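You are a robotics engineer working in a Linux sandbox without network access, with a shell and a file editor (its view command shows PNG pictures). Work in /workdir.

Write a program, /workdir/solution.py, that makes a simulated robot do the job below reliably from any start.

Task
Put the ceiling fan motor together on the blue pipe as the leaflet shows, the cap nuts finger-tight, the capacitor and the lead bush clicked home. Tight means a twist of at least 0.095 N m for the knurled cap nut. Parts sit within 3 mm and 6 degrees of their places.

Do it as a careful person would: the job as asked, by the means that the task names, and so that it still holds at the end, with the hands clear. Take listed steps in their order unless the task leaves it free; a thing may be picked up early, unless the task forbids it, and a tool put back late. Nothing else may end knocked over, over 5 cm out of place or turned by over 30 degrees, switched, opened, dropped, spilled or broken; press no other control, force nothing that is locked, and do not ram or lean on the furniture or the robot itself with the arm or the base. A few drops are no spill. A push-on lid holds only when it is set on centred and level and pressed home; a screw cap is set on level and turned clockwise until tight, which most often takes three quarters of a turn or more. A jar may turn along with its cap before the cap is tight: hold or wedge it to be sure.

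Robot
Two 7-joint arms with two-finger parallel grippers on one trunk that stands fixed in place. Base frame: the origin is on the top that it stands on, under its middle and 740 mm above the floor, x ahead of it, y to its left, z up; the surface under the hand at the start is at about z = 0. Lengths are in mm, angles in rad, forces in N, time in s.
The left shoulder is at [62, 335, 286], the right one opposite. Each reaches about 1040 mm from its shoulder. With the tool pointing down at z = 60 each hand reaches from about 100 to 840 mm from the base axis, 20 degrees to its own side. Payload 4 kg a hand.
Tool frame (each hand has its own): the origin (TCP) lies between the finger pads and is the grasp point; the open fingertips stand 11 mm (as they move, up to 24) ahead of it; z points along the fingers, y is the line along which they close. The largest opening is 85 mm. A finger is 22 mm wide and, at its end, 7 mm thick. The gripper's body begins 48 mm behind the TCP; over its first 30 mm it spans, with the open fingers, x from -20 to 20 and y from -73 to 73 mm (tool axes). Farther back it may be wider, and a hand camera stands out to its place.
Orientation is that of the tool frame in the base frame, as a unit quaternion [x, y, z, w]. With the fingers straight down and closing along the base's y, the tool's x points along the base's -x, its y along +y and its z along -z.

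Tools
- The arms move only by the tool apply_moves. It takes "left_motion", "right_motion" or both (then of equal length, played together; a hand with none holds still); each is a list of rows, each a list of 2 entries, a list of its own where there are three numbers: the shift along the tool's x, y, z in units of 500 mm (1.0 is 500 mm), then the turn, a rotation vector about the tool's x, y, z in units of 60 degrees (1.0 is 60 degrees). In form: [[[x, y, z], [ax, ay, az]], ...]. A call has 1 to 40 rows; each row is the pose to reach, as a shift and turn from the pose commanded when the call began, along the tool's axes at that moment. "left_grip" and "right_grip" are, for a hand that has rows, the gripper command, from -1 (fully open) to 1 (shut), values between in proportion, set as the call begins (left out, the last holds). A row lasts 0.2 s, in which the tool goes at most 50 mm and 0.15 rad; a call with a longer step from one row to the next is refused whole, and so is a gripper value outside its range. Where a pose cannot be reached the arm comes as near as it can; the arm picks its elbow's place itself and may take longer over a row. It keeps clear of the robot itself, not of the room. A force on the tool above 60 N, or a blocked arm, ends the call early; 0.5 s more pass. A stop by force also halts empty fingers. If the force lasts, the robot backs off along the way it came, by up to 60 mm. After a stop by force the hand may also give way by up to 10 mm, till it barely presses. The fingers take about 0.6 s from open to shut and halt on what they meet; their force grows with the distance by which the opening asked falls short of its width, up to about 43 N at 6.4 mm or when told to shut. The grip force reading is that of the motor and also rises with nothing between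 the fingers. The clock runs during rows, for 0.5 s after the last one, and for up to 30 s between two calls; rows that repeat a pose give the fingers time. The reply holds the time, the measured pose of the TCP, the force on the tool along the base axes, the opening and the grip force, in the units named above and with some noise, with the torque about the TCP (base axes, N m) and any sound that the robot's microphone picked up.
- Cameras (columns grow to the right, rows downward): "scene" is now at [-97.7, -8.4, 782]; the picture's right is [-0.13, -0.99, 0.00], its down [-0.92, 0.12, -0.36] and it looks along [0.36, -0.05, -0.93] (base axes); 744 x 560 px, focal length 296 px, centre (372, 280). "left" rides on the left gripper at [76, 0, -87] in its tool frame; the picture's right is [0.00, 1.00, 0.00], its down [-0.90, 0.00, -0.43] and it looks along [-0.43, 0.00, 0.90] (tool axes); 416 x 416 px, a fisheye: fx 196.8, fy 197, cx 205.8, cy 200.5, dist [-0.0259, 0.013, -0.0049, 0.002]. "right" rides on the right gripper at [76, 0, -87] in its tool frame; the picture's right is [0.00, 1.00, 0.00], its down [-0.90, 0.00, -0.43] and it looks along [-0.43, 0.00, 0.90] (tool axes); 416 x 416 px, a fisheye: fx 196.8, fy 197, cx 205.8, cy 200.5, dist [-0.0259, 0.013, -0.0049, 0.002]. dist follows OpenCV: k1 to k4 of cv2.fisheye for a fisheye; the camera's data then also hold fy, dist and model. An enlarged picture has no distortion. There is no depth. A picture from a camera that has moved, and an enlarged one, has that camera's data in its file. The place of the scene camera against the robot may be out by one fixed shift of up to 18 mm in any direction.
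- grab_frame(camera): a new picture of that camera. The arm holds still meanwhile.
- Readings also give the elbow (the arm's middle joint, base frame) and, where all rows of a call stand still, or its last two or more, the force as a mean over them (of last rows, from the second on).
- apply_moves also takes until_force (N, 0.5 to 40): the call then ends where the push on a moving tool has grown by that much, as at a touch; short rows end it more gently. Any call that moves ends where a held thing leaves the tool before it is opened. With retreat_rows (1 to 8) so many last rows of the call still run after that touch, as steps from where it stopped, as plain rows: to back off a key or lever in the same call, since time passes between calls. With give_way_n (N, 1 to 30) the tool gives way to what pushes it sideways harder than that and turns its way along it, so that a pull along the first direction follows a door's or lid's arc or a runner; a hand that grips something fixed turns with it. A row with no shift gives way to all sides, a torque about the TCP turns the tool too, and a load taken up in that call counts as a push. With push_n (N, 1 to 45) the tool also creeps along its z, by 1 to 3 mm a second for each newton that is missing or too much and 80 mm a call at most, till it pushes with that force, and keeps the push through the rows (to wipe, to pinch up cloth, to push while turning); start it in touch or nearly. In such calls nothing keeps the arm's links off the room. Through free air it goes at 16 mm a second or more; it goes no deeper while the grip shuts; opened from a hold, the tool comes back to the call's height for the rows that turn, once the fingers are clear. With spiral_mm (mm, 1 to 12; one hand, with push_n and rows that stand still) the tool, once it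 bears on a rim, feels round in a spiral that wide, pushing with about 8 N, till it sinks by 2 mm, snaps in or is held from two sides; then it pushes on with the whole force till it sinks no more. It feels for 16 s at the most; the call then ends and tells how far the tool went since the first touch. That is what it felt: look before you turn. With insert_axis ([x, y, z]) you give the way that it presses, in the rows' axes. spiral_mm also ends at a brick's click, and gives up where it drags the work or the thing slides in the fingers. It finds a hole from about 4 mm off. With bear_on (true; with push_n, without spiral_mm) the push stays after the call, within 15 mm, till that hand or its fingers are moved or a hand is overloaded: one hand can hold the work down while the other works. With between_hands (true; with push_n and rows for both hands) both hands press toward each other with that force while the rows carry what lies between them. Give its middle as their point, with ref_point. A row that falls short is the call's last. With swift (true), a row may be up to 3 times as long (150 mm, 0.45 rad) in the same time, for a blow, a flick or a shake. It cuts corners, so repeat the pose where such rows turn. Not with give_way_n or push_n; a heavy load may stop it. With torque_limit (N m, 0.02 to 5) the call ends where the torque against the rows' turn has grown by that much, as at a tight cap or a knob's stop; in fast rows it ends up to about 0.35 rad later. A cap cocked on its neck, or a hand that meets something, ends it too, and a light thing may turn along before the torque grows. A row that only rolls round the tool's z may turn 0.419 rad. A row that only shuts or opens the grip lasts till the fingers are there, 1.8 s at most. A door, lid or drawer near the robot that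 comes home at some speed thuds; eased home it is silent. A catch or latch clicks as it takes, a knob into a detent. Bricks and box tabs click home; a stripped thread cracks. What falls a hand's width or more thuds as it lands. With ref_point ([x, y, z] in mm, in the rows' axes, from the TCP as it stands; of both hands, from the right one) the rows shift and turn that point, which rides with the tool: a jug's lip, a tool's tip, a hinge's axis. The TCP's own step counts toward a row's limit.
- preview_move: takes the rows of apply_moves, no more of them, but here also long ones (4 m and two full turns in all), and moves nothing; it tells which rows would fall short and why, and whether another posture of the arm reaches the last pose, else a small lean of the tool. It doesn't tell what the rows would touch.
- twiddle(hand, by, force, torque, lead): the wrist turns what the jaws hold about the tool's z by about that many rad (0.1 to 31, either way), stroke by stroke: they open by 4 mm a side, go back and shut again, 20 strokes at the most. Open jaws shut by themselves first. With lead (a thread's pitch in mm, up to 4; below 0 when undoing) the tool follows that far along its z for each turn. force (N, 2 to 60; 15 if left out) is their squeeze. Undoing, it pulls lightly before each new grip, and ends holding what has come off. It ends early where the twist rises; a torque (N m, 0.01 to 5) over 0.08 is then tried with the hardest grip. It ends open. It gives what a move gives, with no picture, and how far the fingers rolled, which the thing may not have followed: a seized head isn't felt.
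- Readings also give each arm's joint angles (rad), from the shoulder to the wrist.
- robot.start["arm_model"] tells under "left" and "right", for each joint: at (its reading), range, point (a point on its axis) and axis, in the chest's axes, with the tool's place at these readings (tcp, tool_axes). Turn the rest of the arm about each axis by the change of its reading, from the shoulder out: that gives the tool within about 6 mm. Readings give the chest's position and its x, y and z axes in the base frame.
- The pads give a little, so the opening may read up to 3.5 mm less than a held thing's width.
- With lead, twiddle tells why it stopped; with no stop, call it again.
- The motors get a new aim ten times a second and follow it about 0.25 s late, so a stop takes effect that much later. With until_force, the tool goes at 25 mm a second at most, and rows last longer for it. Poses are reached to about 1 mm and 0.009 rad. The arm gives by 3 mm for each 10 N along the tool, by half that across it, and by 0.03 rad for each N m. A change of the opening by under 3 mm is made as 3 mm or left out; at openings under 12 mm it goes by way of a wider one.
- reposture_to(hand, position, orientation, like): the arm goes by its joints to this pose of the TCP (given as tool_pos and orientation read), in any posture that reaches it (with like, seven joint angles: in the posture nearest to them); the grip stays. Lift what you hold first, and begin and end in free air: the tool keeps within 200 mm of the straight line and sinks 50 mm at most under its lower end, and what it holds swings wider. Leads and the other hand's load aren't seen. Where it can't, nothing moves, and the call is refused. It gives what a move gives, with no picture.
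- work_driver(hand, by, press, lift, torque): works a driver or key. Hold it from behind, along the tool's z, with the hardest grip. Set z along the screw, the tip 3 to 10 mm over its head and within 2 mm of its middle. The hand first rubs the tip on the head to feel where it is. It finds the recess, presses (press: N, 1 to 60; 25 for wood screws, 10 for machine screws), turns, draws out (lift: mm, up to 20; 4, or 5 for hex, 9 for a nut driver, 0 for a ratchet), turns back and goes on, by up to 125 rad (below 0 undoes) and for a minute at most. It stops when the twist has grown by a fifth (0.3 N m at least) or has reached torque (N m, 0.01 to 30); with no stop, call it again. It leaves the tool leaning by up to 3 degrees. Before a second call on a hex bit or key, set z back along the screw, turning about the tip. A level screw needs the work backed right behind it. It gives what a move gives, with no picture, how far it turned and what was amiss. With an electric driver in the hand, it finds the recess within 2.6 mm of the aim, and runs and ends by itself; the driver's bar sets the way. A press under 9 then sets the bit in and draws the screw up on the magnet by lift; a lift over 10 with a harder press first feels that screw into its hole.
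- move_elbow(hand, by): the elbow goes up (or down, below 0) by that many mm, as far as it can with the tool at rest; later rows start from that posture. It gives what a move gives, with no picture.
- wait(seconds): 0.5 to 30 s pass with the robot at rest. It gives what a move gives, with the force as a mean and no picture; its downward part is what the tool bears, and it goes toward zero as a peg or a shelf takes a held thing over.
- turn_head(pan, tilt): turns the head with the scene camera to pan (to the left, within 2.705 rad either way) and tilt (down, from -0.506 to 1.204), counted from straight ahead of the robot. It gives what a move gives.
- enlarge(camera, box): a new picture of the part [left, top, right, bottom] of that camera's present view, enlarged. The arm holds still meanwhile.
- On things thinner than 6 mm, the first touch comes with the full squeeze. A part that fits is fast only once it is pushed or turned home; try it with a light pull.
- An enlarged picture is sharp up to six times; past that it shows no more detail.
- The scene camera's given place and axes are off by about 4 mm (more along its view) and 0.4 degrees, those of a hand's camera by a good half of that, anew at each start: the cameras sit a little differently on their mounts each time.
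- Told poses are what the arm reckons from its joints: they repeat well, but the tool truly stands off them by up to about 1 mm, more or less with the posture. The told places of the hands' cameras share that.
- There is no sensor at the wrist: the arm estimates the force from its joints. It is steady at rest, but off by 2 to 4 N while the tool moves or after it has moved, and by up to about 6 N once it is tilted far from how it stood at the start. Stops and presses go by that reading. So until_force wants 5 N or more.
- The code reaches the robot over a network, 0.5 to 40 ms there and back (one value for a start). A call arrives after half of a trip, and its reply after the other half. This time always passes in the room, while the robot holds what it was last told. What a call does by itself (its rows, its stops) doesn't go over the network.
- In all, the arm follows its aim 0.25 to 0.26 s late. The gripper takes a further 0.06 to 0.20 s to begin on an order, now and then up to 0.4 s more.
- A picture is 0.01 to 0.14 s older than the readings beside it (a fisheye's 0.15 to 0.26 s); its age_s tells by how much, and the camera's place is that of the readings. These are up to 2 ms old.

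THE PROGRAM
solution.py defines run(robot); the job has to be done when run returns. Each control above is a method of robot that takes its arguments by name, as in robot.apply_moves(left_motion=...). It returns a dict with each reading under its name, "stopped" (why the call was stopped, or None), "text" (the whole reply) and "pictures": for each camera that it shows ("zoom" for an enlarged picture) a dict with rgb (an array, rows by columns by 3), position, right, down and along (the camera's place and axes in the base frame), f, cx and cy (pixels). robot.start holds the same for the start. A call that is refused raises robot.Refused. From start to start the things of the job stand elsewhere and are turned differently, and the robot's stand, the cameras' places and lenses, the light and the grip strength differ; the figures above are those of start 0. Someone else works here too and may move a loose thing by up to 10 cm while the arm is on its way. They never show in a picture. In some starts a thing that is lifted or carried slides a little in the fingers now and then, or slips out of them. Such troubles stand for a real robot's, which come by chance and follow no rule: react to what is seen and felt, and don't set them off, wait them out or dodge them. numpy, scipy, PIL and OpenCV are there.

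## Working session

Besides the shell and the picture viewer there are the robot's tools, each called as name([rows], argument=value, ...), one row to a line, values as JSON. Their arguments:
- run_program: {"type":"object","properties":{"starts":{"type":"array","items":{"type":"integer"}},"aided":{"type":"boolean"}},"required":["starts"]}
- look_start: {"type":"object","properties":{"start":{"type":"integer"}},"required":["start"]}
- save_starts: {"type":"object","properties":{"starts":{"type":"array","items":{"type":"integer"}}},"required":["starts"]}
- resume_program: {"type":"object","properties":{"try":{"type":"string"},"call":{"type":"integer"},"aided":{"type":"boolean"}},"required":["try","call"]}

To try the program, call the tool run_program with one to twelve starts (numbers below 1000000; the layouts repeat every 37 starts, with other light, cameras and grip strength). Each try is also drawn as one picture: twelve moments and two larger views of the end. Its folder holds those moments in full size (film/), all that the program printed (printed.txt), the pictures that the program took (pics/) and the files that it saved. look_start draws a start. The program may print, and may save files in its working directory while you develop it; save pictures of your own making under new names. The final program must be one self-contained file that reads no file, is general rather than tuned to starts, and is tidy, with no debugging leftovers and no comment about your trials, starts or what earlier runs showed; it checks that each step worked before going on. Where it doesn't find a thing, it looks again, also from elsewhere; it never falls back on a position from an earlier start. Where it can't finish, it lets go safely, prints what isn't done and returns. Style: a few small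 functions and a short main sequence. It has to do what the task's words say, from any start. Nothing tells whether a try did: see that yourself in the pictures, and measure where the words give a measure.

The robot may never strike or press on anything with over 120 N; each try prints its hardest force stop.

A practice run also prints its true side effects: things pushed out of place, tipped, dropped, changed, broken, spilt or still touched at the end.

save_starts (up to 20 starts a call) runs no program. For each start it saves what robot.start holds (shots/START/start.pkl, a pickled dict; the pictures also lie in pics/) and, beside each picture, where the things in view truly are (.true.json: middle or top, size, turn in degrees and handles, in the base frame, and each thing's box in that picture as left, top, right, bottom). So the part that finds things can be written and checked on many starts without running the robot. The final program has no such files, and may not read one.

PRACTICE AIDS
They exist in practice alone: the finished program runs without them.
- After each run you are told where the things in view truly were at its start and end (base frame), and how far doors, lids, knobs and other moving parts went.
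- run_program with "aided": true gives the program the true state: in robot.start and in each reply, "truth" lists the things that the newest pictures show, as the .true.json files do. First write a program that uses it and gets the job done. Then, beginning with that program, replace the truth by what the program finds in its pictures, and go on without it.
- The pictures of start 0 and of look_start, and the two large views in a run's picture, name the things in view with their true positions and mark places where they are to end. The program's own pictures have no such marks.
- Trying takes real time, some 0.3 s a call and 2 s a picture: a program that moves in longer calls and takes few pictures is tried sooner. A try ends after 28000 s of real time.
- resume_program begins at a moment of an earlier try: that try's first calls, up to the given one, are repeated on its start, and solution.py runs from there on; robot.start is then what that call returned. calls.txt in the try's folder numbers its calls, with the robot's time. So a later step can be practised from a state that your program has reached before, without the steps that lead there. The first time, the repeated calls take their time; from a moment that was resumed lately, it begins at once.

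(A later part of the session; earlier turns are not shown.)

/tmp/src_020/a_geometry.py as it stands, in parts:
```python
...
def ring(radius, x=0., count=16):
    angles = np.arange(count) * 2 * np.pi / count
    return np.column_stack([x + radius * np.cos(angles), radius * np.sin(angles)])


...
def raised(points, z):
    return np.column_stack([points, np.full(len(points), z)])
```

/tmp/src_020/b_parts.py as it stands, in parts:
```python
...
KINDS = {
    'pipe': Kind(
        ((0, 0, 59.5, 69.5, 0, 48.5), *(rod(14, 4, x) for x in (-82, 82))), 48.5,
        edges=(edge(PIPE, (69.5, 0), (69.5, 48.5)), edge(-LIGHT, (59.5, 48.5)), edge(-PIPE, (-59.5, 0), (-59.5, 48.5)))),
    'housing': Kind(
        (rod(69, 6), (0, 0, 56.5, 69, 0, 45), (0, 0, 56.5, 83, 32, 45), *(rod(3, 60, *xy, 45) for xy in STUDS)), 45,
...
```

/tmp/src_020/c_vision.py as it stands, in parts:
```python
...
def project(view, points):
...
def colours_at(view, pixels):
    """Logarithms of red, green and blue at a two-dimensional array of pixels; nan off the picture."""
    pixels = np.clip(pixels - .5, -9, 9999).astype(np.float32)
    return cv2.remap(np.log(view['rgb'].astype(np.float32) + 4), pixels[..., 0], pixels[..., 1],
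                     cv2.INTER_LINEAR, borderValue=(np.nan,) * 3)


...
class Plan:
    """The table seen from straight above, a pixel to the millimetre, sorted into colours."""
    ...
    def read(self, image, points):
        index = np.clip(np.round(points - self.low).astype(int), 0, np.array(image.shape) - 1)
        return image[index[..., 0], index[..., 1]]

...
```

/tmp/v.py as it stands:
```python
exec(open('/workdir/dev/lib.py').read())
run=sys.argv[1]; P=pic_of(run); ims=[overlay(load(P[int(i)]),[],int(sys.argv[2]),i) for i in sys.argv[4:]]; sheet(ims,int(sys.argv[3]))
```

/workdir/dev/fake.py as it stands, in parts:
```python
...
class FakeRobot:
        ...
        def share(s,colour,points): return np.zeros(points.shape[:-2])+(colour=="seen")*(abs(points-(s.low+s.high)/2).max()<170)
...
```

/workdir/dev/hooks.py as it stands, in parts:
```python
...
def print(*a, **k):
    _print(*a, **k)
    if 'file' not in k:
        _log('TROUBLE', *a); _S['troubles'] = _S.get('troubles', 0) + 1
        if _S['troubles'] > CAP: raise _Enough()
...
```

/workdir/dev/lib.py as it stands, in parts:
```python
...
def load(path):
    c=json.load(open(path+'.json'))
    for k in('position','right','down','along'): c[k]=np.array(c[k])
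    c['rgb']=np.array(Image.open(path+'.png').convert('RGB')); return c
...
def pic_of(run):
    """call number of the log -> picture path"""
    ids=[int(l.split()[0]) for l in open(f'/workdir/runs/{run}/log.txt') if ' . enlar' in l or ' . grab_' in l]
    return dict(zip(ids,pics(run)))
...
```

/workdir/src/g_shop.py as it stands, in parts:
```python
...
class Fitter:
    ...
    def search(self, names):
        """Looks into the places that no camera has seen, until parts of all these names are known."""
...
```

```bash
cd /workdir && grep -E "handle|empty_pipe|calibrate [lr]|TROUBLE|search|look_into|survey| sight" runs/022_start39/log.txt | cut -c1-200| head -90; grep " update " runs/022_start39/log.txt | grep -n spacer | head -3 | cut -c1-400
```

```text
  17     27 calibrate left
  28     60 calibrate right
  41    100 survey
  51    113 search 
  51    113 look_into [456.7 170.    5. ]
  54    132 look_into [426.7 -70.    5. ]
  56    136 look_into [146.7 380.    5. ]
  58    140 look_into [436.7  90.    5. ]
  60    146 look_into [216.7 580.    5. ]
  65    161 look_into [406.7 220.    5. ]
  67    164 look_into [506.7 180.    5. ]
  69    169 look_into [ 136.7 -370.     5. ]
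  71    173 look_into [706.7 370.    5. ]
  74    179 look_into [216.7 -70.    5. ]
  76    185 look_into [ 26.7 380.    5. ]
  79    195 look_into [ 76.7 700.    5. ]
  81    201 empty_pipe
  81    201 handle housing
  81    201 look_into [384.1 145.6 101. ] 
  86    214 sight left housing [384.5 145.0 37.6 | tilt 0.4 yaw -89.8] tool [384.4 145.2 66.8 | tilt 0.4 yaw -59.8]
 101    240 TROUBLE housing: the arm fell short
 108    254 look_into [384.1 145.6   5. ]
 111    258 handle housing
 111    258 look_into [ 201.3 -224.2   63. ] 
 116    266 sight left housing [200.8 -225.4 1.3 | tilt 0.1 yaw -89.8] tool [200.8 -225.4 30.5 | tilt 0.1 yaw -29.8]
 137    294 calibrate left
 147    320 handle black bearing
 147    320 look_into [234.  165.5  13. ] 
 152    339 sight right black bearing [234.0 166.0 0.0 | tilt 0.0 yaw 0.0] tool [234.0 166.0 27.3 | tilt 0.0 yaw 45.0]
 162    352 TROUBLE black bearing: it slipped out
 163    353 survey
 173    362 look_into [259.5 141.   13. ] 
 177    382 sight right black bearing [260.0 141.5 0.0 | tilt 0.0 yaw 0.0] tool [260.0 141.5 27.3 | tilt 0.0 yaw 15.0]
 198    412 handle stator
 198    412 look_into [365.  -76.5 125. ] 
 204    419 sight left stator [373.4 -69.0 8.2 | tilt 22.7 yaw -2.8] tool [345.8 -94.9 98.8 | tilt 22.7 yaw -73.6]
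 217    446 TROUBLE stator: it slipped out
 218    448 survey
 228    456 look_into [349.6 -93.5 125. ] 
 235    481 sight left stator [357.9 -88.7 3.2 | tilt 16.4 yaw -1.1] tool [337.5 -107.6 97.3 | tilt 16.4 yaw -59.4]
 259    530 handle spacer
 259    530 survey
 269    536 handle spacer
 269    536 search 
 269    536 look_into [436.7 200.    5. ]
 272    557 look_into [456.7 110.    5. ]
 274    563 look_into [146.7 380.    5. ]
 276    571 look_into [216.7 580.    5. ]
 282    588 look_into [ 136.7 -370.     5. ]
 285    596 look_into [436.7 -70.    5. ]
 287    599 look_into [706.7 370.    5. ]
 289    602 look_into [216.7 -70.    5. ]
 291    608 look_into [ 26.7 380.    5. ]
 294    618 look_into [ 76.7 700.    5. ]
 296    624 look_into [  26.7 -380.     5. ]
 299    637 handle spacer
 299    637 handle cover
 299    637 look_into [467.7 455.   27. ] 
 302    643 sight left cover [469.5 453.7 0.0 | tilt 0.0 yaw -4.0] tool [469.5 453.7 34.8 | tilt 0.0 yaw 11.0]
 319    672 survey
 329    680 handle spacer
 329    680 search 
 329    680 look_into [436.7 200.    5. ]
 332    700 look_into [456.7 110.    5. ]
 334    706 look_into [146.7 380.    5. ]
 336    714 look_into [206.7 580.    5. ]
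 342    731 look_into [ 136.7 -370.     5. ]
 345    739 look_into [436.7 -70.    5. ]
 347    742 look_into [706.7 370.    5. ]
 349    746 look_into [216.7 -70.    5. ]
 351    751 look_into [ 26.7 380.    5. ]
 354    761 look_into [ 76.7 710.    5. ]
 356    766 handle spacer
 356    766 survey
 366    775 handle spacer
 366    775 search 
 366    775 look_into [436.7 200.    5. ]
 369    795 look_into [456.7 110.    5. ]
 371    801 look_into [146.7 380.    5. ]
 373    809 look_into [206.7 580.    5. ]
 378    824 look_into [ 136.7 -370.     5. ]
 381    832 look_into [436.7 -70.    5. ]
 383    836 look_into [706.7 370.    5. ]
 385    839 look_into [216.7 -70.    5. ]
 387    845 look_into [ 26.7 380.    5. ]
 390    855 look_into [ 76.7 710.    5. ]
 392    859 handle spacer
 392    859 TROUBLE Stopped, since no spacer was found where it can be taken. Not fitted: spacer, blue bearing, cover, washer, washer, washer, washer, nut, nut, nut, nut, clip, capacitor, bush
```

View /workdir/runs/022_start39/film.png

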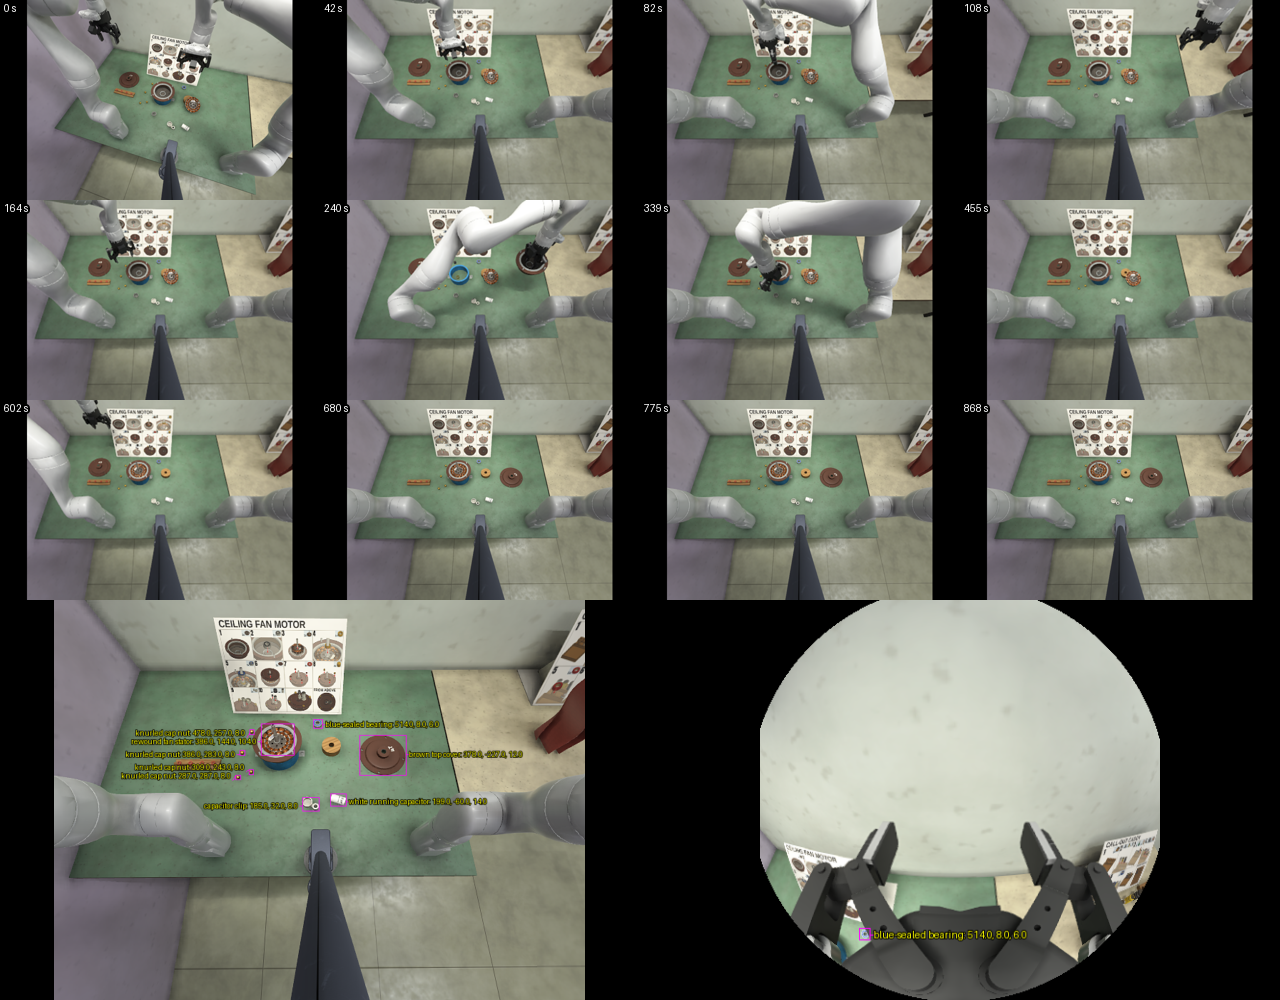

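```bash
cd /workdir && /tmp/L 022_start39 97 112; grep -E "^ +110 .*update" runs/022_start39/log.txt | cut -c1-600; grep -h -m3 "TRUTH.* spacer" runs/019_start2/log.txt | cut -c1-200; python3 /tmp/v.py 022_start39 700 1 110
```

```text
97 . repos l  [ 326.7 -274.2  218.9] F [  1.3   1.2 -11.4] gap 42.0  
99 . apply l  [ 324.7 -271.8   50.4] F [ -0.6   2.4 -13.7] gap 42.0  
100 . apply l  [ 325.2 -270.7  210.3] F [ -0.7   1.2 -14.8] gap 42.0  
101 . apply l  [ 325.9 -272.3  235.6] F [ -0.1   0.  -11.3] gap 42.0  
101 TROUBLE housing: the arm fell short
102 . wait  
102 set_down left
103 . repos l  [ 201.8 -224.9  220.3] F [  0.3   1.2 -12.9] gap 42.0  
105 . apply l  [ 200.5 -224.9   58.1] F [ -0.6   1.  -12.2] gap 42.0  
106 . apply l {'until_force': 6} [ 201.1 -223.7   29.6] F [ -0.7   1.  -10. ] gap 42.0 stopped in row 17 (left hand): the force on the tool changed by as much as was asked; the commanded pos
107 . apply l {'left_grip': -0.41} [ 201.8 -223.7   27.4] F [-0.4 -0.8 -1.9] gap 60.8  
108 . apply l  [ 201.7 -223.4  215. ] F [ 0.4  0.7 -1.2] gap 60.8  
108 look_into [384.1 145.6   5. ]
109 . repos l  [356.3 161.9 215. ] F [ 0.2  2.9 -0.5] gap 60.8  
110 . apply l {'left_grip': -1.0} [356.3 161.9 214.9] F [ 0.3  2.8 -0.6] gap 85.3  
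111 handle housing
111 look_into [ 201.3 -224.2   63. ] 
112 . repos l  [ 201.1 -183.7  214.3] F [-0.5  1.7 -1.7] gap 85.3  
 111    254   fit locate q 0.86 x -1.10 -1.22 0.001 0.000 0.000 -0.000 [382.5 160.1 0.0 | tilt 0.0 yaw -0.0] TRUTH brass spacer [381.0, 160.0, 5.0] foot 0.0 tilt 0 yaw 147.0
 299    551   fit locate q 0.80 x -1.12 0.64 0.006 0.000 0.000 -0.000 [279.2 45.0 0.0 | tilt 0.0 yaw -0.0] TRUTH brass spacer [277.0, 45.0, 5.0] foot 0.0 tilt 0 yaw 147.0
 299    551   fit locate q 0.12 x -1.99 0.96 0.001 0.000 0.000 0.000 [282.8 45.3 0.0 | tilt 0.0 yaw 0.0] TRUTH brass spacer [277.0, 45.0, 5.0] foot 0.0 tilt 0 yaw 147.0Traceback (most recent call last):
  File "/tmp/v.py", line 2, in <module>
    run=sys.argv[1]; P=pic_of(run); ims=[overlay(load(P[int(i)]),[],int(sys.argv[2]),i) for i in sys.argv[4:]]; sheet(ims,int(sys.argv[3]))
                                                      ~^^^^^^^^
KeyError: 110
```

View /tmp/m.png

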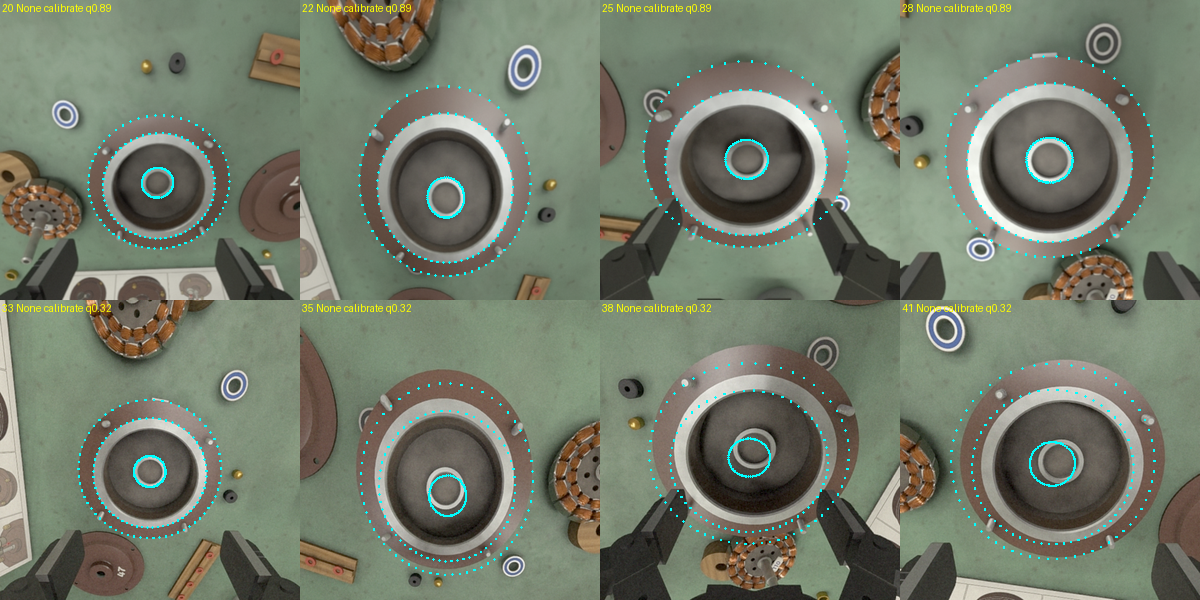

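```bash
cd /workdir && grep -E "^ +111 .*update" runs/022_start39/log.txt | cut -c1-600;  python3 /tmp/v.py 022_start39 700 1 111
```

```text
 111    258 update black bearing 234,166 63; bush 508,189 99; nut 478,256 98; nut 386,282 97; nut 309,242 93; clip 175,15 77; lying capacitor 199,-60 97; nut 287,287 93; washer 337,456 99; washer 337,496 99; washer 337,416 99; blue bearing 513,8 71; leaning stator 363,-78 56; cover 468,455 99; rail 336,437 99; washer 335,376 99; housing 201,-224 100
```

View /tmp/m.png

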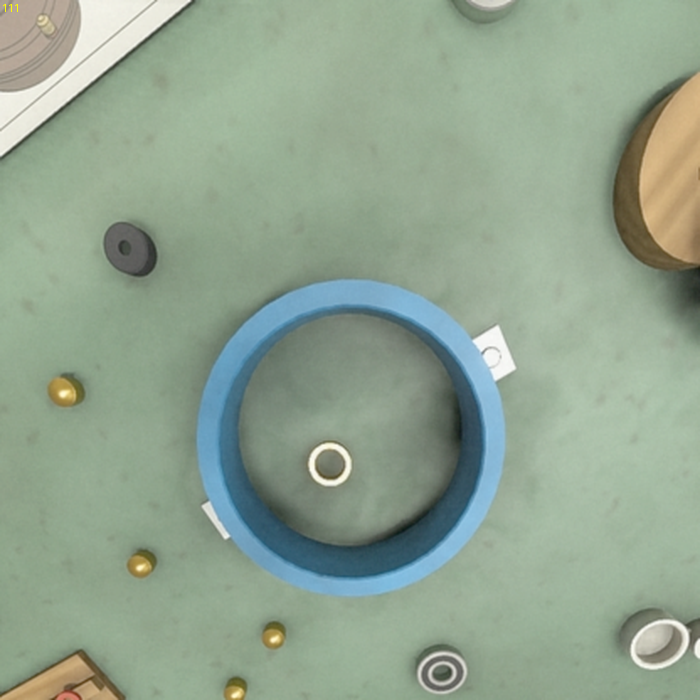

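```bash
cd /workdir && cat > /tmp/t2.py <<'EOF'
exec(open('/workdir/dev/lib.py').read())
P=pic_of('022_start39'); v=load(P[111]); 
p=Plan([v],np.array((384,145))-190,np.array((384,145))+190)
pts=raised(ring(9.6)+(380.5,160),9)
best=max((np.mean(colours_at(v,project(v,pts+(dx,dy,0))[None])),dx,dy) for dx in range(-5,6) for dy in range(-5,6)); print(best)
print(np.exp(colours_at(v,project(v,pts+(*best[1:],0))[None]))[0].round()-4)
xy=np.array((380.5,160))+best[1:]
for c,q in KINDS['spacer'].marks: print(c,p.share(c,xy+q))
for c in 'lighter','white','brass','neutral': print(c,p.share(c,xy+ring(9.6)))
EOF
python3 /tmp/t2.py; grep -E "handle|TROUBLE|search|look_into|survey| sight|left the tool" runs/022_start41/log.txt | cut -c1-200| sed -n '/handle cover/,$p' | head -20
```

```text
(np.float32(5.4735637), -3, 0)
[[241. 241. 223.]
 [244. 242. 221.]
 [245. 244. 226.]
 [245. 243. 222.]
 [243. 243. 225.]
 [244. 242. 216.]
 [246. 243. 223.]
 [243. 242. 223.]
 [242. 239. 216.]
 [245. 242. 211.]
 [238. 236. 213.]
 [243. 242. 220.]
 [241. 241. 215.]
 [242. 241. 223.]
 [246. 244. 216.]
 [245. 243. 208.]]
yellower 0.013437416
-yellower 1.0
-yellower 0.99999994
-warm 1.0
lighter 0.97906816
white 0.96179706
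brass 0.0048419153
neutral 0.99064016
 159    297 handle cover
 159    297 look_into [443.4 267.5  27. ] 
 163    300 sight right cover [443.2 266.8 0.0 | tilt 0.0 yaw 10.7] tool [441.1 263.8 36.3 | tilt 9.7 yaw 55.7]
 174    317     . repos r  [347.7  27.9 241.2] F [-0.3 -0.2  2. ] gap 0.0 gf 30.1 stopped (right hand): the held thing left the tool; the commanded pose is now the measured one 
 174    317 TROUBLE cover: stopped (right hand): the held thing left the tool; the commanded pose is now the measured one
 175    318 survey
 185    326 look_into [309.2  -1.5  27. ] 
 190    348 sight left cover [309.4 -2.1 0.0 | tilt 0.0 yaw -25.1] tool [306.2 -4.4 37.2 | tilt 20.1 yaw -145.1]
 196    357     . apply l  [289.3 -15.9 171.5] F [-2.4  1.2 -2.1] gap 56.8 gf 0.0 stopped in row 3 (left hand): the held thing left the tool; the commanded pose is now the measured one 
 197    358 TROUBLE cover: it is not there as expected
 197    358 look_into [309.4  -2.1  27. ] 
 200    362 survey
 210    370 handle cover
 210    370 look_into [309.   -4.1  27. ] 
 214    391 sight left cover [311.0 -4.3 0.0 | tilt 0.0 yaw -23.3] tool [307.8 -6.7 37.2 | tilt 20.1 yaw -143.3]
 220    400 TROUBLE cover: it is not there as expected
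 220    400 look_into [311.   -4.3  27. ] 
 223    403 search 
 223    403 look_into [447.7  86.8   5. ]
 225    411 look_into [437.7 -13.2   5. ]
```

View /workdir/runs/022_start41/film.png

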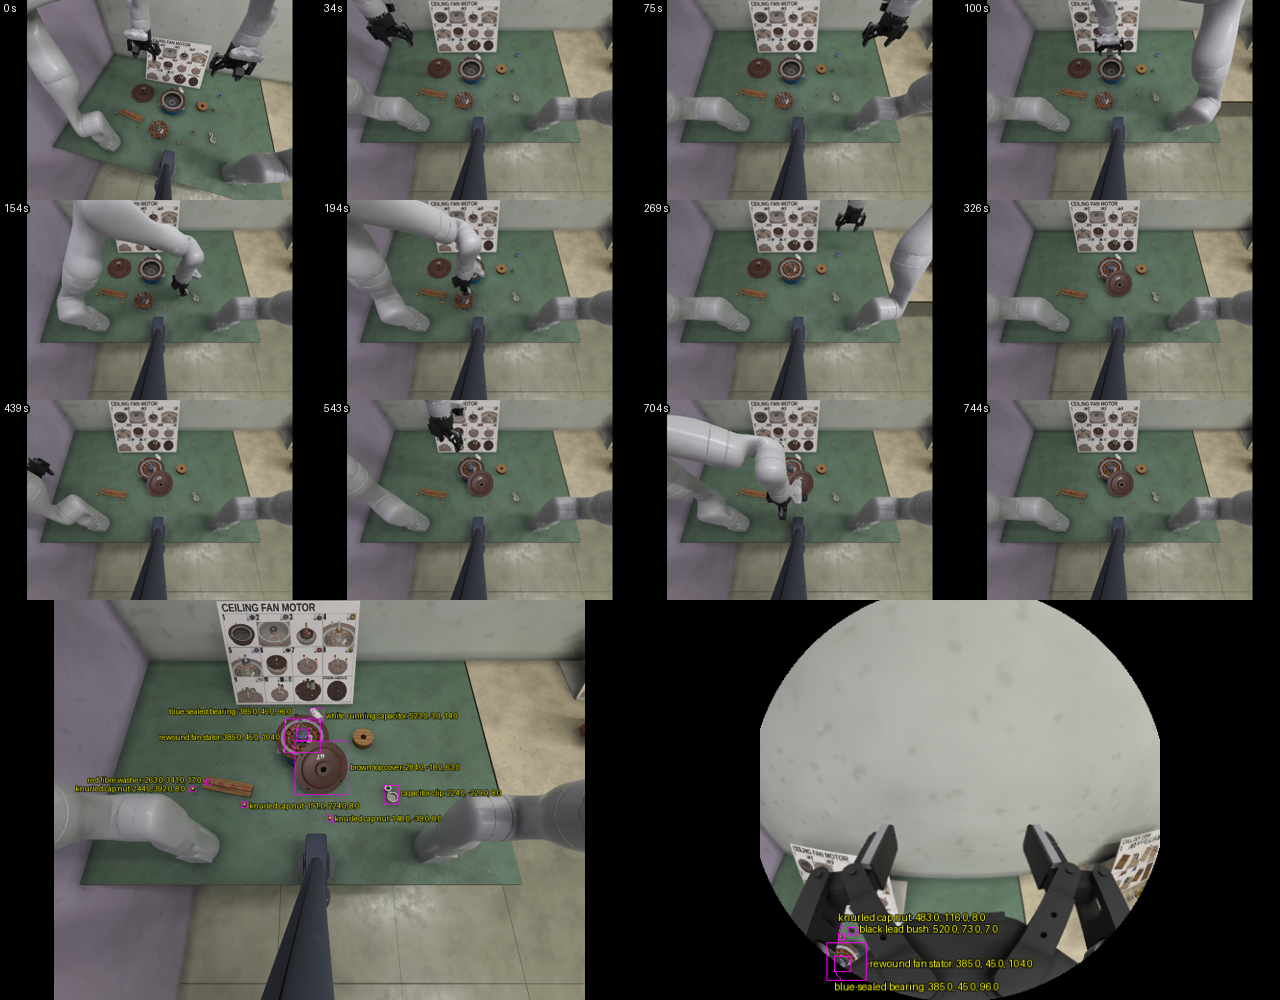

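```bash
cd /workdir && cat > /tmp/drops.py <<'EOF'
import re,sys,glob
for f in sorted(sum((glob.glob(f'/workdir/runs/{r}_start*/log.txt') for r in sys.argv[1:]),[])):
    L=open(f).read().split('\n')
    for i,l in enumerate(L):
        if 'TROUBLE' in l and ('slipped' in l or 'left the tool' in l):
            name=l.split('TROUBLE')[1].split(':')[0].strip()
            ev=next((x for x in L[max(0,i-12):i][::-1] if 'left the tool' in x and 'TROUBLE' not in x),'')
            m=re.search(r'\. (\w+) \w .*?(\[.*?\])',ev)
            nxt=[x for x in L[i:] if 'fit' in x and 'TRUTH' in x and name.split()[-1] in x.split('TRUTH')[1]][:1]
            print(f.split('/')[-2],l.split()[0],name,m.groups() if m else '', '->', nxt[0].split('TRUTH')[1] if nxt else '')
EOF
python3 /tmp/drops.py 019 020 022; python3 /tmp/slides.py 022 | cut -c1-600
```

```text
019_start16 101 housing ('repos', '[504.8 176.  234.6]') -> 
019_start2 177 black bearing ('apply', '[235.3 165.6  87.4]') ->  aled bearing [234.0, 163.0, 5.0] foot 0.0 tilt 0 yaw -140.0
019_start4 73 black bearing ('apply', '[384.6  44.1 129.1]') -> 
019_start8 157 black bearing ('apply', '[ 245.3 -274.7   86.9]') ->  aled bearing [195.0, -244.0, 5.0] foot 0.0 tilt 0 yaw 99.0
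019_start8 284 blue bearing ('apply', '[246.3  17.5  85.4]') ->  aled bearing [235.0, 24.0, 6.0] foot 0.0 tilt 0 yaw 56.0
020_start5 97 housing ('repos', '[523.4 296.3 285.3]') ->  otor housing [335.0, 146.0, 68.0] foot 38.0 tilt 0 yaw -90.0
020_start5 141 black bearing ('apply', '[323.3 133.6  73.3]') ->  aled bearing [305.0, 129.0, 5.0] foot 0.0 tilt 0 yaw 170.0
020_start5 309 blue bearing ('apply', '[408.8  54.6 212.7]') ->  aled bearing [386.0, 25.0, 6.0] foot 0.0 tilt 180 yaw 27.0
022_start14 268 washer ('apply', '[370.5 129.9 147. ]') -> 
022_start15 154 housing ('apply', '[333.5  42.2  75.3]') ->  otor housing [335.0, 44.0, 68.0] foot 38.0 tilt 0 yaw -57.0
022_start15 184 black bearing ('apply', '[390.8 153.3 111.4]') ->  aled bearing [392.0, 149.0, 5.0] foot 0.0 tilt 0 yaw 122.0
022_start15 688 nut ('apply', '[285.5 464.3  86.6]') -> 
022_start19 436 nut ('apply', '[256.9 311.2  87.3]') ->  rled cap nut [256.0, 312.0, 8.0] foot 0.0 tilt 0 yaw 97.0
022_start19 486 clip ('apply', '[254.9 -85.6  87.1]') ->  pacitor clip [218.0, -80.0, 8.0] foot 0.0 tilt 0 yaw 18.0
022_start3 121 spacer ('repos', '[ 476.9 -152.7  216.4]') ->  brass spacer [484.0, -159.0, 5.0] foot 0.0 tilt 0 yaw 128.0
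022_start3 417 nut ('repos', '[194.   -8.7 218.6]') ->  rled cap nut [225.0, -82.0, 8.0] foot 0.0 tilt 0 yaw 94.0
022_start3 496 capacitor ('apply', '[413.2 192.  133.4]') ->  ng capacitor [571.0, 247.0, 14.0] foot -2.0 tilt 90 yaw 108.0
022_start39 162 black bearing ('apply', '[233.7 166.1  88. ]') ->  aled bearing [260.0, 141.0, 5.0] foot 0.0 tilt 180 yaw -148.0
022_start39 217 stator ('apply', '[ 329.1 -111.1  155.4]') ->  d fan stator [346.0, -100.0, 60.0] foot -18.0 tilt 16 yaw 9.0
022_start41 174 cover ('repos', '[347.7  27.9 241.2]') ->  wn top cover [284.0, -6.0, 65.0] foot -2.0 tilt 43 yaw 108.0
022_start45 111 housing ('apply', '[575.9 552.8 101. ]') ->  otor housing [574.0, 549.0, 30.0] foot 0.0 tilt 0 yaw -89.0
022_start45 540 clip ('apply', '[ 484.4 -339.    83.9]') ->  pacitor clip [478.0, -336.0, 8.0] foot 0.0 tilt 0 yaw 142.0
022_start11 222 fibre washer q0.90 x0.21 z1.40 ry-0.082 rz-0.000 | 248 fibre washer q0.88 x-1.05 z0.89 ry-0.076 rz0.000 | 272 fibre washer q0.89 x-0.12 z1.23 ry-0.089 rz0.000 | 296 fibre washer q0.84 x1.04 z0.35 ry-0.090 rz-0.000
022_start14 196 fibre washer q0.91 x-0.36 z1.18 ry-0.079 rz-0.000 | DROP 268  washer
022_start15 DROP 154  housing | DROP 184  black bearing | 539 fibre washer q0.72 x0.20 z-0.82 ry-0.077 rz0.000 | DROP 688  nut
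022_start19 206 fibre washer q0.81 x-0.27 z-2.19 ry-0.127 rz-0.000 | 316 fibre washer q0.74 x0.72 z-0.25 ry-0.078 rz-0.000 | DROP 436  nut | DROP 486  clip
022_start3 DROP 121  spacer | 245 fibre washer q0.86 x1.18 z-0.81 ry-0.056 rz0.000 | 293 fibre washer q0.88 x-0.10 z-0.10 ry-0.069 rz0.000 | 317 fibre washer q0.79 x0.12 z-1.23 ry-0.064 rz0.000 | DROP 417  nut | 470 pacitor clip q0.63 x0.91 z-0.03 ry-0.010 rz-0.071 | DROP 496  capacitor
022_start39 DROP 162  black bearing | DROP 217  stator | 253 d fan stator q0.85 x0.08 z4.31 ry0.015 rz0.000
022_start41 104 d fan stator q0.85 x0.18 z-0.10 ry0.055 rz0.000 | DROP 174  cover
022_start42 310 fibre washer q0.87 x-0.01 z0.61 ry-0.071 rz-0.000
022_start45 DROP 111  housing | 223 d fan stator q0.88 x0.21 z3.62 ry0.003 rz0.000 | 333 fibre washer q0.88 x0.94 z0.52 ry-0.071 rz-0.000 | 381 fibre washer q0.84 x-0.29 z0.53 ry-0.073 rz0.000 | 405 fibre washer q0.83 x0.84 z-0.81 ry-0.074 rz-0.000 | DROP 540  clip
```

```bash
cd /workdir && /tmp/L 022_start45 100 112 230; echo; /tmp/L 022_start45 556 600 200 | cut -c1-170
```

```text
100 . apply l  [334.5  94.1 218.9] F [-2.8 -1.6 -9.9] gap 42.0  
100 set_down left
101 . repos l  [ 501.1 -173.2  219.1] F [ -1.5   0.8 -10.1] gap 42.0  
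103 . apply l  [ 494.3 -163.8   29.6] F [ 1.3  0.1 -9.6] gap 42.0 stopped in row 5 (left hand): the arm was blocked 
104 . apply l  [ 493.2 -162.5  205.4] F [-0.9 -1.3 -9.4] gap 42.0  
105 . apply l  [ 494.2 -163.6  230.9] F [  0.6  -0.7 -12. ] gap 42.0  
105 TROUBLE housing: stopped in row 5 (left hand): the arm was blocked
106 . wait  
106 set_down left
107 . repos l  [330.6 330.  339.6] F [-1.  -1.3 -9.3] gap 42.0  
108 . repos l  [576.6 551.9 218.7] F [-0.8  0.6 -9.8] gap 42.0  
110 . apply l  [575.9 552.8 101. ] F [-0.6 -1.7  0.6] gap 0.0 stopped in row 4 (left hand): the held thing left the tool HEARD thud
111 . apply l  [576.5 552.7 219.6] F [-1.5 -0.7  0.4] gap 0.0  
111 TROUBLE housing: stopped in row 4 (left hand): the held thing left the tool
112 . wait  
112 survey

556 . repos r  [ 493.5 -346.3  217.3] F [ 0.1  0.1 -0.5] gap 85.2  
558 . apply r {'right_grip': 0.22} [ 493.4 -346.3  217.2] F [ 0.   0.1 -0.5] gap 33.1  
559 . apply r  [ 493.2 -345.8   86.9] F [ 0.6 -0.3 -0.4] gap 33.1  
560 fit locate q 0.72 x -0.93 -0.01 0.005 -0.002 [494.0 -346.6 0.0 | tilt 0.0 yaw 142.4] TRUTH pacitor clip [478.0, -336.0, 8.0] foot 0.0 tilt 0 yaw 142.0
560 fit locate q 0.75 x 2.62 2.72 0.010 -0.002 [494.1 -346.6 0.0 | tilt 0.0 yaw 142.4] TRUTH pacitor clip [478.0, -336.0, 8.0] foot 0.0 tilt 0 yaw 142.0
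560 fit locate q 0.73 x -1.52 4.44 0.006 -0.002 [494.0 -346.6 0.0 | tilt 0.0 yaw 142.4] TRUTH pacitor clip [478.0, -336.0, 8.0] foot 0.0 tilt 0 yaw 142.0
560 fit locate q 0.73 x -5.08 1.71 0.001 -0.002 [494.0 -346.6 0.0 | tilt 0.0 yaw 142.4] TRUTH pacitor clip [478.0, -336.0, 8.0] foot 0.0 tilt 0 yaw 142.0
560 fit locate q 0.73 x -4.49 -2.75 -0.003 [494.0 -346.6 0.0 | tilt 0.0 yaw 142.3] TRUTH pacitor clip [478.0, -336.0, 8.0] foot 0.0 tilt 0 yaw 142.0
560 fit locate q 0.73 x -0.34 -4.47 0.004 -0.003 [494.0 -346.6 0.0 | tilt 0.0 yaw 142.3] TRUTH pacitor clip [478.0, -336.0, 8.0] foot 0.0 tilt 0 yaw 142.0
560 fit locate q 0.75 x 3.21 -1.73 0.009 -0.003 [494.1 -346.6 0.0 | tilt 0.0 yaw 142.4] TRUTH pacitor clip [478.0, -336.0, 8.0] foot 0.0 tilt 0 yaw 142.0
561 . apply r  [ 493.7 -346.8   77. ] F [-0.1  0.4 -0.5] gap 33.1  
562 . apply r {'until_force': 8} [ 494.5 -345.7   27.1] F [ 1.1  0.2 -0.2] gap 33.1  
563 . apply r {'right_grip': 1.0} [ 494.4 -345.7   27. ] F [ 1.   0.2 -0.3] gap 19.9  
564 . apply r  [ 494.9 -345.8   87.3] F [ 1.  -0.6 -0.7] gap 19.9  
565 . apply r  [ 494.2 -346.2  216.8] F [ 0.4 -1.  -0.6] gap 19.9  
565 put right clip [  0.    1.    0.  334.9]
566 . repos r  [344.   71.6 217.5] F [ 1.3 -0.3  0.3] gap 19.9  
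567 . apply r  [343.9  69.6 214.2] F [-0.1 -0.2  0.2] gap 19.9  
568 fit measure q 0.43 x -0.32 -0.04 -0.11 -0.010 0.041 [344.1 69.1 187.3 | tilt 0.6 yaw -87.4] TRUTH pacitor clip [346.0, 49.0, 195.0] foot 187.0 tilt 0 yaw -87.0
568 fit measure q 0.55 x 1.51 -0.27 -1.88 -0.001 0.049 [343.2 70.9 189.1 | tilt 0.2 yaw -86.9] TRUTH pacitor clip [346.0, 49.0, 195.0] foot 187.0 tilt 0 yaw -87.0
568 fit measure q 0.44 x -1.86 -0.41 -0.34 -0.001 -0.001 -0.001 [344.3 67.6 184.6 | tilt 0.2 yaw -89.8] TRUTH pacitor clip [346.0, 49.0, 195.0] foot 187.0 tilt 0 yaw -87.
568 fit measure q 0.17 x -0.27 0.02 -0.05 -0.002 0.004 [344.1 69.3 181.3 | tilt 0.2 yaw -89.5] TRUTH pacitor clip [346.0, 49.0, 195.0] foot 187.0 tilt 0 yaw -87.0
568 fit measure q 0.09 x -0.74 0.06 -0.12 -0.004 -0.002 [344.3 68.8 178.3 | tilt 0.3 yaw -89.8] TRUTH pacitor clip [346.0, 49.0, 195.0] foot 187.0 tilt 0 yaw -87.0
568 fit measure q 0.11 x 0.38 -0.01 0.08 0.010 -0.016 [343.8 70.1 175.1 | tilt 0.5 yaw -90.6] TRUTH pacitor clip [346.0, 49.0, 195.0] foot 187.0 tilt 0 yaw -87.0
569 fit aimed_seat q 1.00 x -1.19 -1.11 -0.01 [333.8 96.4 44.7 | tilt 0.0 yaw -89.7] TRUTH d fan stator [335.0, 95.0, 104.0] foot 45.0 tilt 0 yaw -131.0
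570 . apply r  [334.7  96.  213.9] F [ 0.1 -1.  -1.1] gap 19.9  
571 . apply r  [334.7  94.6 191.4] F [ 0.4 -0.8 -0.1] gap 19.9  
572 . apply r {'until_force': 7.0} [334.2  96.5 138.8] F [0.2 0.7 1.4] gap 19.9 stopped in row 29 (right hand): the force on the tool changed by as much as was asked; the
573 fit measure q 0.26 x 0.12 -0.03 -0.04 -0.006 -0.003 [333.5 97.8 113.7 | tilt 0.5 yaw -89.9] TRUTH pacitor clip [335.0, 75.0, 120.0] foot 112.0 tilt 0 yaw -90.0
573 fit measure q 0.14 x -1.40 0.17 -2.70 0.069 -0.011 [333.9 97.0 116.4 | tilt 3.8 yaw -90.4] TRUTH pacitor clip [335.0, 75.0, 120.0] foot 112.0 tilt 0 yaw -90.0
573 fit measure q 0.20 x 0.82 0.00 0.12 -0.003 -0.005 [333.3 98.5 110.5 | tilt 0.3 yaw -90.1] TRUTH aled bearing [335.0, 95.0, 96.0] foot 90.0 tilt 0 yaw 104.0
573 fit measure q 0.13 x -0.61 -0.00 -0.08 0.003 -0.008 [333.7 97.2 107.8 | tilt 0.0 yaw -90.2] TRUTH aled bearing [335.0, 95.0, 96.0] foot 90.0 tilt 0 yaw 104.0
573 fit measure q 0.11 x -0.22 0.02 -0.06 -0.004 -0.002 [333.6 97.5 104.7 | tilt 0.4 yaw -89.9] TRUTH aled bearing [335.0, 95.0, 96.0] foot 90.0 tilt 0 yaw 104.0
573 fit measure q 0.23 x 1.40 -0.07 0.19 0.006 -0.011 [333.0 99.1 101.5 | tilt 0.2 yaw -90.4] TRUTH aled bearing [335.0, 95.0, 96.0] foot 90.0 tilt 0 yaw 104.0
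574 . apply r {'spiral_mm': 4} [334.9  96.8 138.6] F [-2.2  0.1  5.5] gap 19.7  
575 . apply r {'until_force': 7.0} [335.2  96.4 138.7] F [-1.4  0.6  0.5] gap 19.7 stopped in row 3 (right hand): the force on the tool changed by as much as was asked; t
576 . apply r {'spiral_mm': 4} [334.8  99.  138.8] F [ 0.4 -2.4  1.1] gap 19.7 stopped in row 1 (right hand): it sank and bears again, or is held from two sides 
577 . apply r {'until_force': 7.0} [334.7  99.  138.7] F [ 0.7 -2.6  0.9] gap 19.7 stopped in row 3 (right hand): the force on the tool changed by as much as was asked; t
578 . wait  
579 . apply r  [333.9 100.2 215. ] F [ 0.9 -0.6  0.3] gap 19.7  
579 TROUBLE clip: it did not go down into its place
580 . wait  
580 put right clip [  0.    1.    0.  334.9]
581 . apply r  [344.5  69.  216. ] F [ 0.5  0.9 -0.4] gap 19.7  
582 . apply r  [343.1  69.  212.6] F [ 1.2  0.6 -0.1] gap 19.7  
583 fit measure q 0.56 x -0.51 -0.29 -0.10 -0.002 -0.008 -0.037 [342.3 69.6 187.6 | tilt 0.6 yaw -91.6] TRUTH pacitor clip [344.0, 48.0, 194.0] foot 186.0 tilt 1 yaw -92.
583 fit measure q 0.49 x -1.10 -0.36 0.60 -0.001 -0.018 -0.038 [342.4 68.9 186.9 | tilt 1.1 yaw -91.6] TRUTH pacitor clip [344.0, 48.0, 194.0] foot 186.0 tilt 1 yaw -92.0
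583 fit measure q 0.52 x -2.42 -0.46 -0.51 -0.001 -0.031 -0.029 [342.8 67.4 185.0 | tilt 1.9 yaw -91.1] TRUTH pacitor clip [344.0, 48.0, 194.0] foot 186.0 tilt 1 yaw -92.
583 fit measure q 0.14 x -0.86 0.02 -0.14 -0.003 0.005 [342.6 69.4 181.6 | tilt 0.3 yaw -89.2] TRUTH pacitor clip [344.0, 48.0, 194.0] foot 186.0 tilt 1 yaw -92.0
583 fit measure q 0.07 x -0.28 -0.01 -0.05 -0.002 0.004 [342.4 69.9 178.5 | tilt 0.3 yaw -89.2] TRUTH pacitor clip [344.0, 48.0, 194.0] foot 186.0 tilt 1 yaw -92.0
583 fit measure q 0.08 x 1.45 0.03 0.21 0.007 0.001 [341.9 71.7 175.2 | tilt 0.3 yaw -89.4] TRUTH pacitor clip [344.0, 48.0, 194.0] foot 186.0 tilt 1 yaw -92.0
584 fit aimed_seat q 1.00 x -0.45 -1.36 -0.00 [333.5 95.6 44.7 | tilt 0.0 yaw -89.7] TRUTH d fan stator [335.0, 95.0, 104.0] foot 45.0 tilt 0 yaw -127.0
585 . apply r  [334.4  95.3 213.4] F [ 1.  -0.3  0. ] gap 19.7  
586 . apply r  [334.4  94.5 192.1] F [ 0.7 -1.  -0.7] gap 19.7  
587 . apply r {'until_force': 7.0} [334.3  95.7 138.5] F [-0.7  0.6  0.1] gap 19.7 stopped in row 30 (right hand): the force on the tool changed by as much as was asked; 
588 fit measure q 0.22 x 0.17 0.20 -0.03 0.002 -0.009 0.014 [333.5 96.7 113.5 | tilt 0.3 yaw -89.1] TRUTH pacitor clip [335.0, 74.0, 120.0] foot 112.0 tilt 0 yaw -90.0
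588 fit measure q 0.15 x 1.90 -0.00 -6.00 0.099 0.020 [332.4 99.1 119.5 | tilt 5.9 yaw -88.9] TRUTH pacitor clip [335.0, 74.0, 120.0] foot 112.0 tilt 0 yaw -90.0
588 fit measure q 0.16 x 1.19 0.09 0.13 -0.010 0.021 [333.0 97.6 110.4 | tilt 0.3 yaw -88.7] TRUTH aled bearing [335.0, 94.0, 96.0] foot 90.0 tilt 0 yaw 120.0
588 fit measure q 0.15 x -0.43 0.07 -0.07 -0.001 0.011 [333.5 96.2 107.6 | tilt 0.2 yaw -89.3] TRUTH aled bearing [335.0, 94.0, 96.0] foot 90.0 tilt 0 yaw 120.0
588 fit measure q 0.09 x -0.83 0.01 -0.12 -0.002 0.008 [333.6 95.8 104.6 | tilt 0.1 yaw -89.4] TRUTH aled bearing [335.0, 94.0, 96.0] foot 90.0 tilt 0 yaw 120.0
588 fit measure q 0.21 x 1.60 0.09 0.18 0.003 -0.006 [332.8 98.2 101.3 | tilt 0.4 yaw -90.3] TRUTH aled bearing [335.0, 94.0, 96.0] foot 90.0 tilt 0 yaw 120.0
589 . apply r {'spiral_mm': 4} [338.   97.2 138.9] F [-11.6  -2.6   9.6] gap 19.7  
590 . apply r {'until_force': 7.0} [337.6  96.9 138.9] F [-1.5 -1.3  0.8] gap 19.7 stopped in row 3 (right hand): the force on the tool changed by as much as was asked; t
591 . apply r {'spiral_mm': 4} [336.5  94.5 138.6] F [-2.1  1.7  8.8] gap 19.7  
592 . apply r {'until_force': 7.0} [336.3  95.  138.7] F [-1.  -0.5  1.5] gap 19.7 stopped in row 3 (right hand): the force on the tool changed by as much as was asked; t
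593 . wait  
594 . apply r  [336.   94.7 215.5] F [ 0.9 -0.1 -0.3] gap 19.7  
594 TROUBLE clip: it did not go down into its place
595 . wait  
595 put right clip [  0.    1.    0.  334.9]
596 . apply r  [345.1  70.1 214.7] F [ 1.4 -0.2 -1.2] gap 19.7  
597 . apply r  [345.1  70.4 213.5] F [ 1.5 -0.6 -1.3] gap 19.7  
598 fit measure q 0.58 x -0.21 -0.04 -0.03 -0.001 -0.003 -0.004 [344.2 71.0 188.5 | tilt 0.2 yaw -90.0] TRUTH pacitor clip [346.0, 49.0, 195.0] foot 187.0 tilt 0 yaw -90.
598 fit measure q 0.48 x -0.55 -0.08 0.40 -0.001 -0.008 -0.003 [344.3 70.6 188.1 | tilt 0.5 yaw -89.9] TRUTH pacitor clip [346.0, 49.0, 195.0] foot 187.0 tilt 0 yaw -90.0
598 fit measure q 0.56 x -2.14 -0.16 -0.44 -0.028 0.002 [344.8 68.8 185.9 | tilt 1.6 yaw -89.6] TRUTH pacitor clip [346.0, 49.0, 195.0] foot 187.0 tilt 0 yaw -90.0
598 fit measure q 0.16 x -0.47 0.07 -0.06 0.001 0.009 [344.4 70.8 182.6 | tilt 0.0 yaw -89.2] TRUTH pacitor clip [346.0, 49.0, 195.0] foot 187.0 tilt 0 yaw -90.0
598 fit measure q 0.07 x -0.55 0.03 -0.08 -0.001 [344.4 70.7 179.6 | tilt 0.1 yaw -89.7] TRUTH pacitor clip [346.0, 49.0, 195.0] foot 187.0 tilt 0 yaw -90.0
598 fit measure q 0.13 x 1.74 0.01 0.28 0.015 0.001 [343.5 73.1 176.2 | tilt 0.8 yaw -89.7] TRUTH pacitor clip [346.0, 49.0, 195.0] foot 187.0 tilt 0 yaw -90.0
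599 fit aimed_seat q 1.00 x 0.59 -0.42 0.00 [334.5 94.6 44.7 | tilt 0.0 yaw -89.7] TRUTH d fan stator [336.0, 93.0, 104.0] foot 45.0 tilt 0 yaw -121.0
600 . apply r  [334.6  93.1 212.4] F [ 2.  -1.2  0.2] gap 19.7  
```

```bash
cd /workdir && /tmp/L 022_start14 262 272 200; grep -E "REFUSED" runs/022_start*/log.txt | sed 's/runs.//; s/.log.txt//' | cut -c1-330 | head -24
```

```text
262 . apply r {'until_force': 8} [261.1 383.8  38.5] F [-0.3 -0.6  0.3] gap 26.4  
263 . apply r {'right_grip': 1.0} [261.1 383.8  38.9] F [-0.4 -0.5  0.7] gap 14.4  
264 . apply r  [261.4 362.3  95.3] F [-0.3 -1.6 -1.5] gap 14.4  
265 . apply r  [260.4 362.8 213.7] F [ 0.7 -0.2 -0.1] gap 14.4  
265 put right washer [  0.7  -0.7   0.  389.4]
266 . repos r  [370.8 128.8 213.6] F [-0.4  0.5 -1.6] gap 14.4  
267 . apply r  [370.5 129.9 147. ] F [-0.6  0.   0.1] gap 0.0 stopped in row 3 (right hand): the held thing left the tool HEARD thud
268 . wait  
268 TROUBLE washer: it slipped out over its place
269 . apply r  [370.7 129.9 212.8] F [-0.8  0.5 -0.6] gap 0.0  
269 confirm right washer 
270 fit is_seated q 0.22 x 0.66 -0.56 -0.04 [390.3 148.1 86.6 | tilt 0.0 yaw 44.9] TRUTH wn top cover [337.0, 95.0, 95.0] foot 83.0 tilt 0 yaw -179.0
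270 fit is_seated q 0.24 x -0.64 0.84 0.12 [390.4 148.2 86.7 | tilt 0.0 yaw 44.9] TRUTH wn top cover [337.0, 95.0, 95.0] foot 83.0 tilt 0 yaw -179.0
270 fit is_seated q 0.09 x 0.69 -1.15 -0.09 [390.7 149.7 86.5 | tilt 0.0 yaw 44.9] TRUTH wn top cover [337.0, 95.0, 95.0] foot 83.0 tilt 0 yaw -179.0
270 fit is_seated q 0.18 x 1.88 -1.92 -0.22 [390.1 148.0 86.4 | tilt 0.0 yaw 44.9] TRUTH wn top cover [337.0, 95.0, 95.0] foot 83.0 tilt 0 yaw -179.0
270 fit is_seated q 0.20 x 1.93 0.85 -0.25 [390.2 148.0 86.4 | tilt 0.0 yaw 44.9] TRUTH wn top cover [337.0, 95.0, 95.0] foot 83.0 tilt 0 yaw -179.0
271 . repos r  [381.9 160.4 215.2] F [-0.1 -1.2 -1.1] gap 0.0  
272 fit is_seated q 0.29 x 0.73 -1.65 -1.41 [391.1 147.4 85.2 | tilt 0.0 yaw 44.9] TRUTH wn top cover [337.0, 95.0, 95.0] foot 83.0 tilt 0 yaw -179.0
272 handle nut
272 look_into [156.2 182.8  18. ] 
022_start11: 101    213    REFUSED reposture_to it found no way there; nothing moved [ 116.8 -212.6  288.2] [ 1.5  0.6  0.   1.1  0.   1.4 -0.7]
022_start11: 101    213    REFUSED reposture_to it found no way there; nothing moved [ 116.8 -212.6  288.2] [ 1.5  0.6  0.   1.1  0.   1.4 -0.7]
022_start11: 102    216    REFUSED reposture_to it found no way there; nothing moved [ 116.8 -212.6  288.2] [ 1.5  0.6  0.   1.1  0.   1.4 -0.7]
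022_start11: 103    220    REFUSED reposture_to it found no way there; nothing moved [ 116.8 -212.6  288.2] [ 1.5  0.6  0.   1.1  0.   1.4 -0.7]
022_start14: 396    691    REFUSED reposture_to it found no way there; nothing moved [ 117.3 -213.3  217. ] [ 1.5  0.6  0.   1.3  0.   1.2 -0.7]
022_start14: 397    694    REFUSED reposture_to it found no way there; nothing moved [ 117.3 -213.3  217. ] [ 1.5  0.6  0.   1.3  0.   1.2 -0.7]
022_start14: 398    697    REFUSED reposture_to it found no way there; nothing moved [ 117.3 -213.3  217. ] [ 1.5  0.6  0.   1.3  0.   1.2 -0.7]
022_start14: 399    701    REFUSED reposture_to it found no way there; nothing moved [ 117.3 -213.3  217. ] [ 1.5  0.6  0.   1.3  0.   1.2 -0.7]
022_start14: 401    706    REFUSED reposture_to it found no way there; nothing moved [ 117.  -213.4  217. ] [1.5 0.6 0.  1.3 0.  1.2 2.5]
022_start14: 402    709    REFUSED reposture_to it found no way there; nothing moved [ 117.  -213.4  217. ] [1.5 0.6 0.  1.3 0.  1.2 2.5]
022_start14: 403    712    REFUSED reposture_to it found no way there; nothing moved [ 117.  -213.4  217. ] [1.5 0.6 0.  1.3 0.  1.2 2.5]
022_start14: 404    714    REFUSED reposture_to it found no way there; nothing moved [ 117.  -213.4  217. ] [1.5 0.6 0.  1.3 0.  1.2 2.5]
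022_start14: 445    780    REFUSED reposture_to it found no way there; nothing moved [ 454.1 -210.4  222. ] [ 0.8  0.9 -0.   1.4  0.7  1.8 -2.6]
022_start3: 521    877    REFUSED reposture_to it found no way there; nothing moved [237.2  83.4 311.4] [ 1.7  0.7 -0.   1.3  0.8  1.8 -2.3]
022_start45: 656   1232    REFUSED reposture_to it found no way there; nothing moved [262.1 -80.8 311.2] [ 1.6  0.7  0.   1.4  0.9  1.8 -2.3]
```

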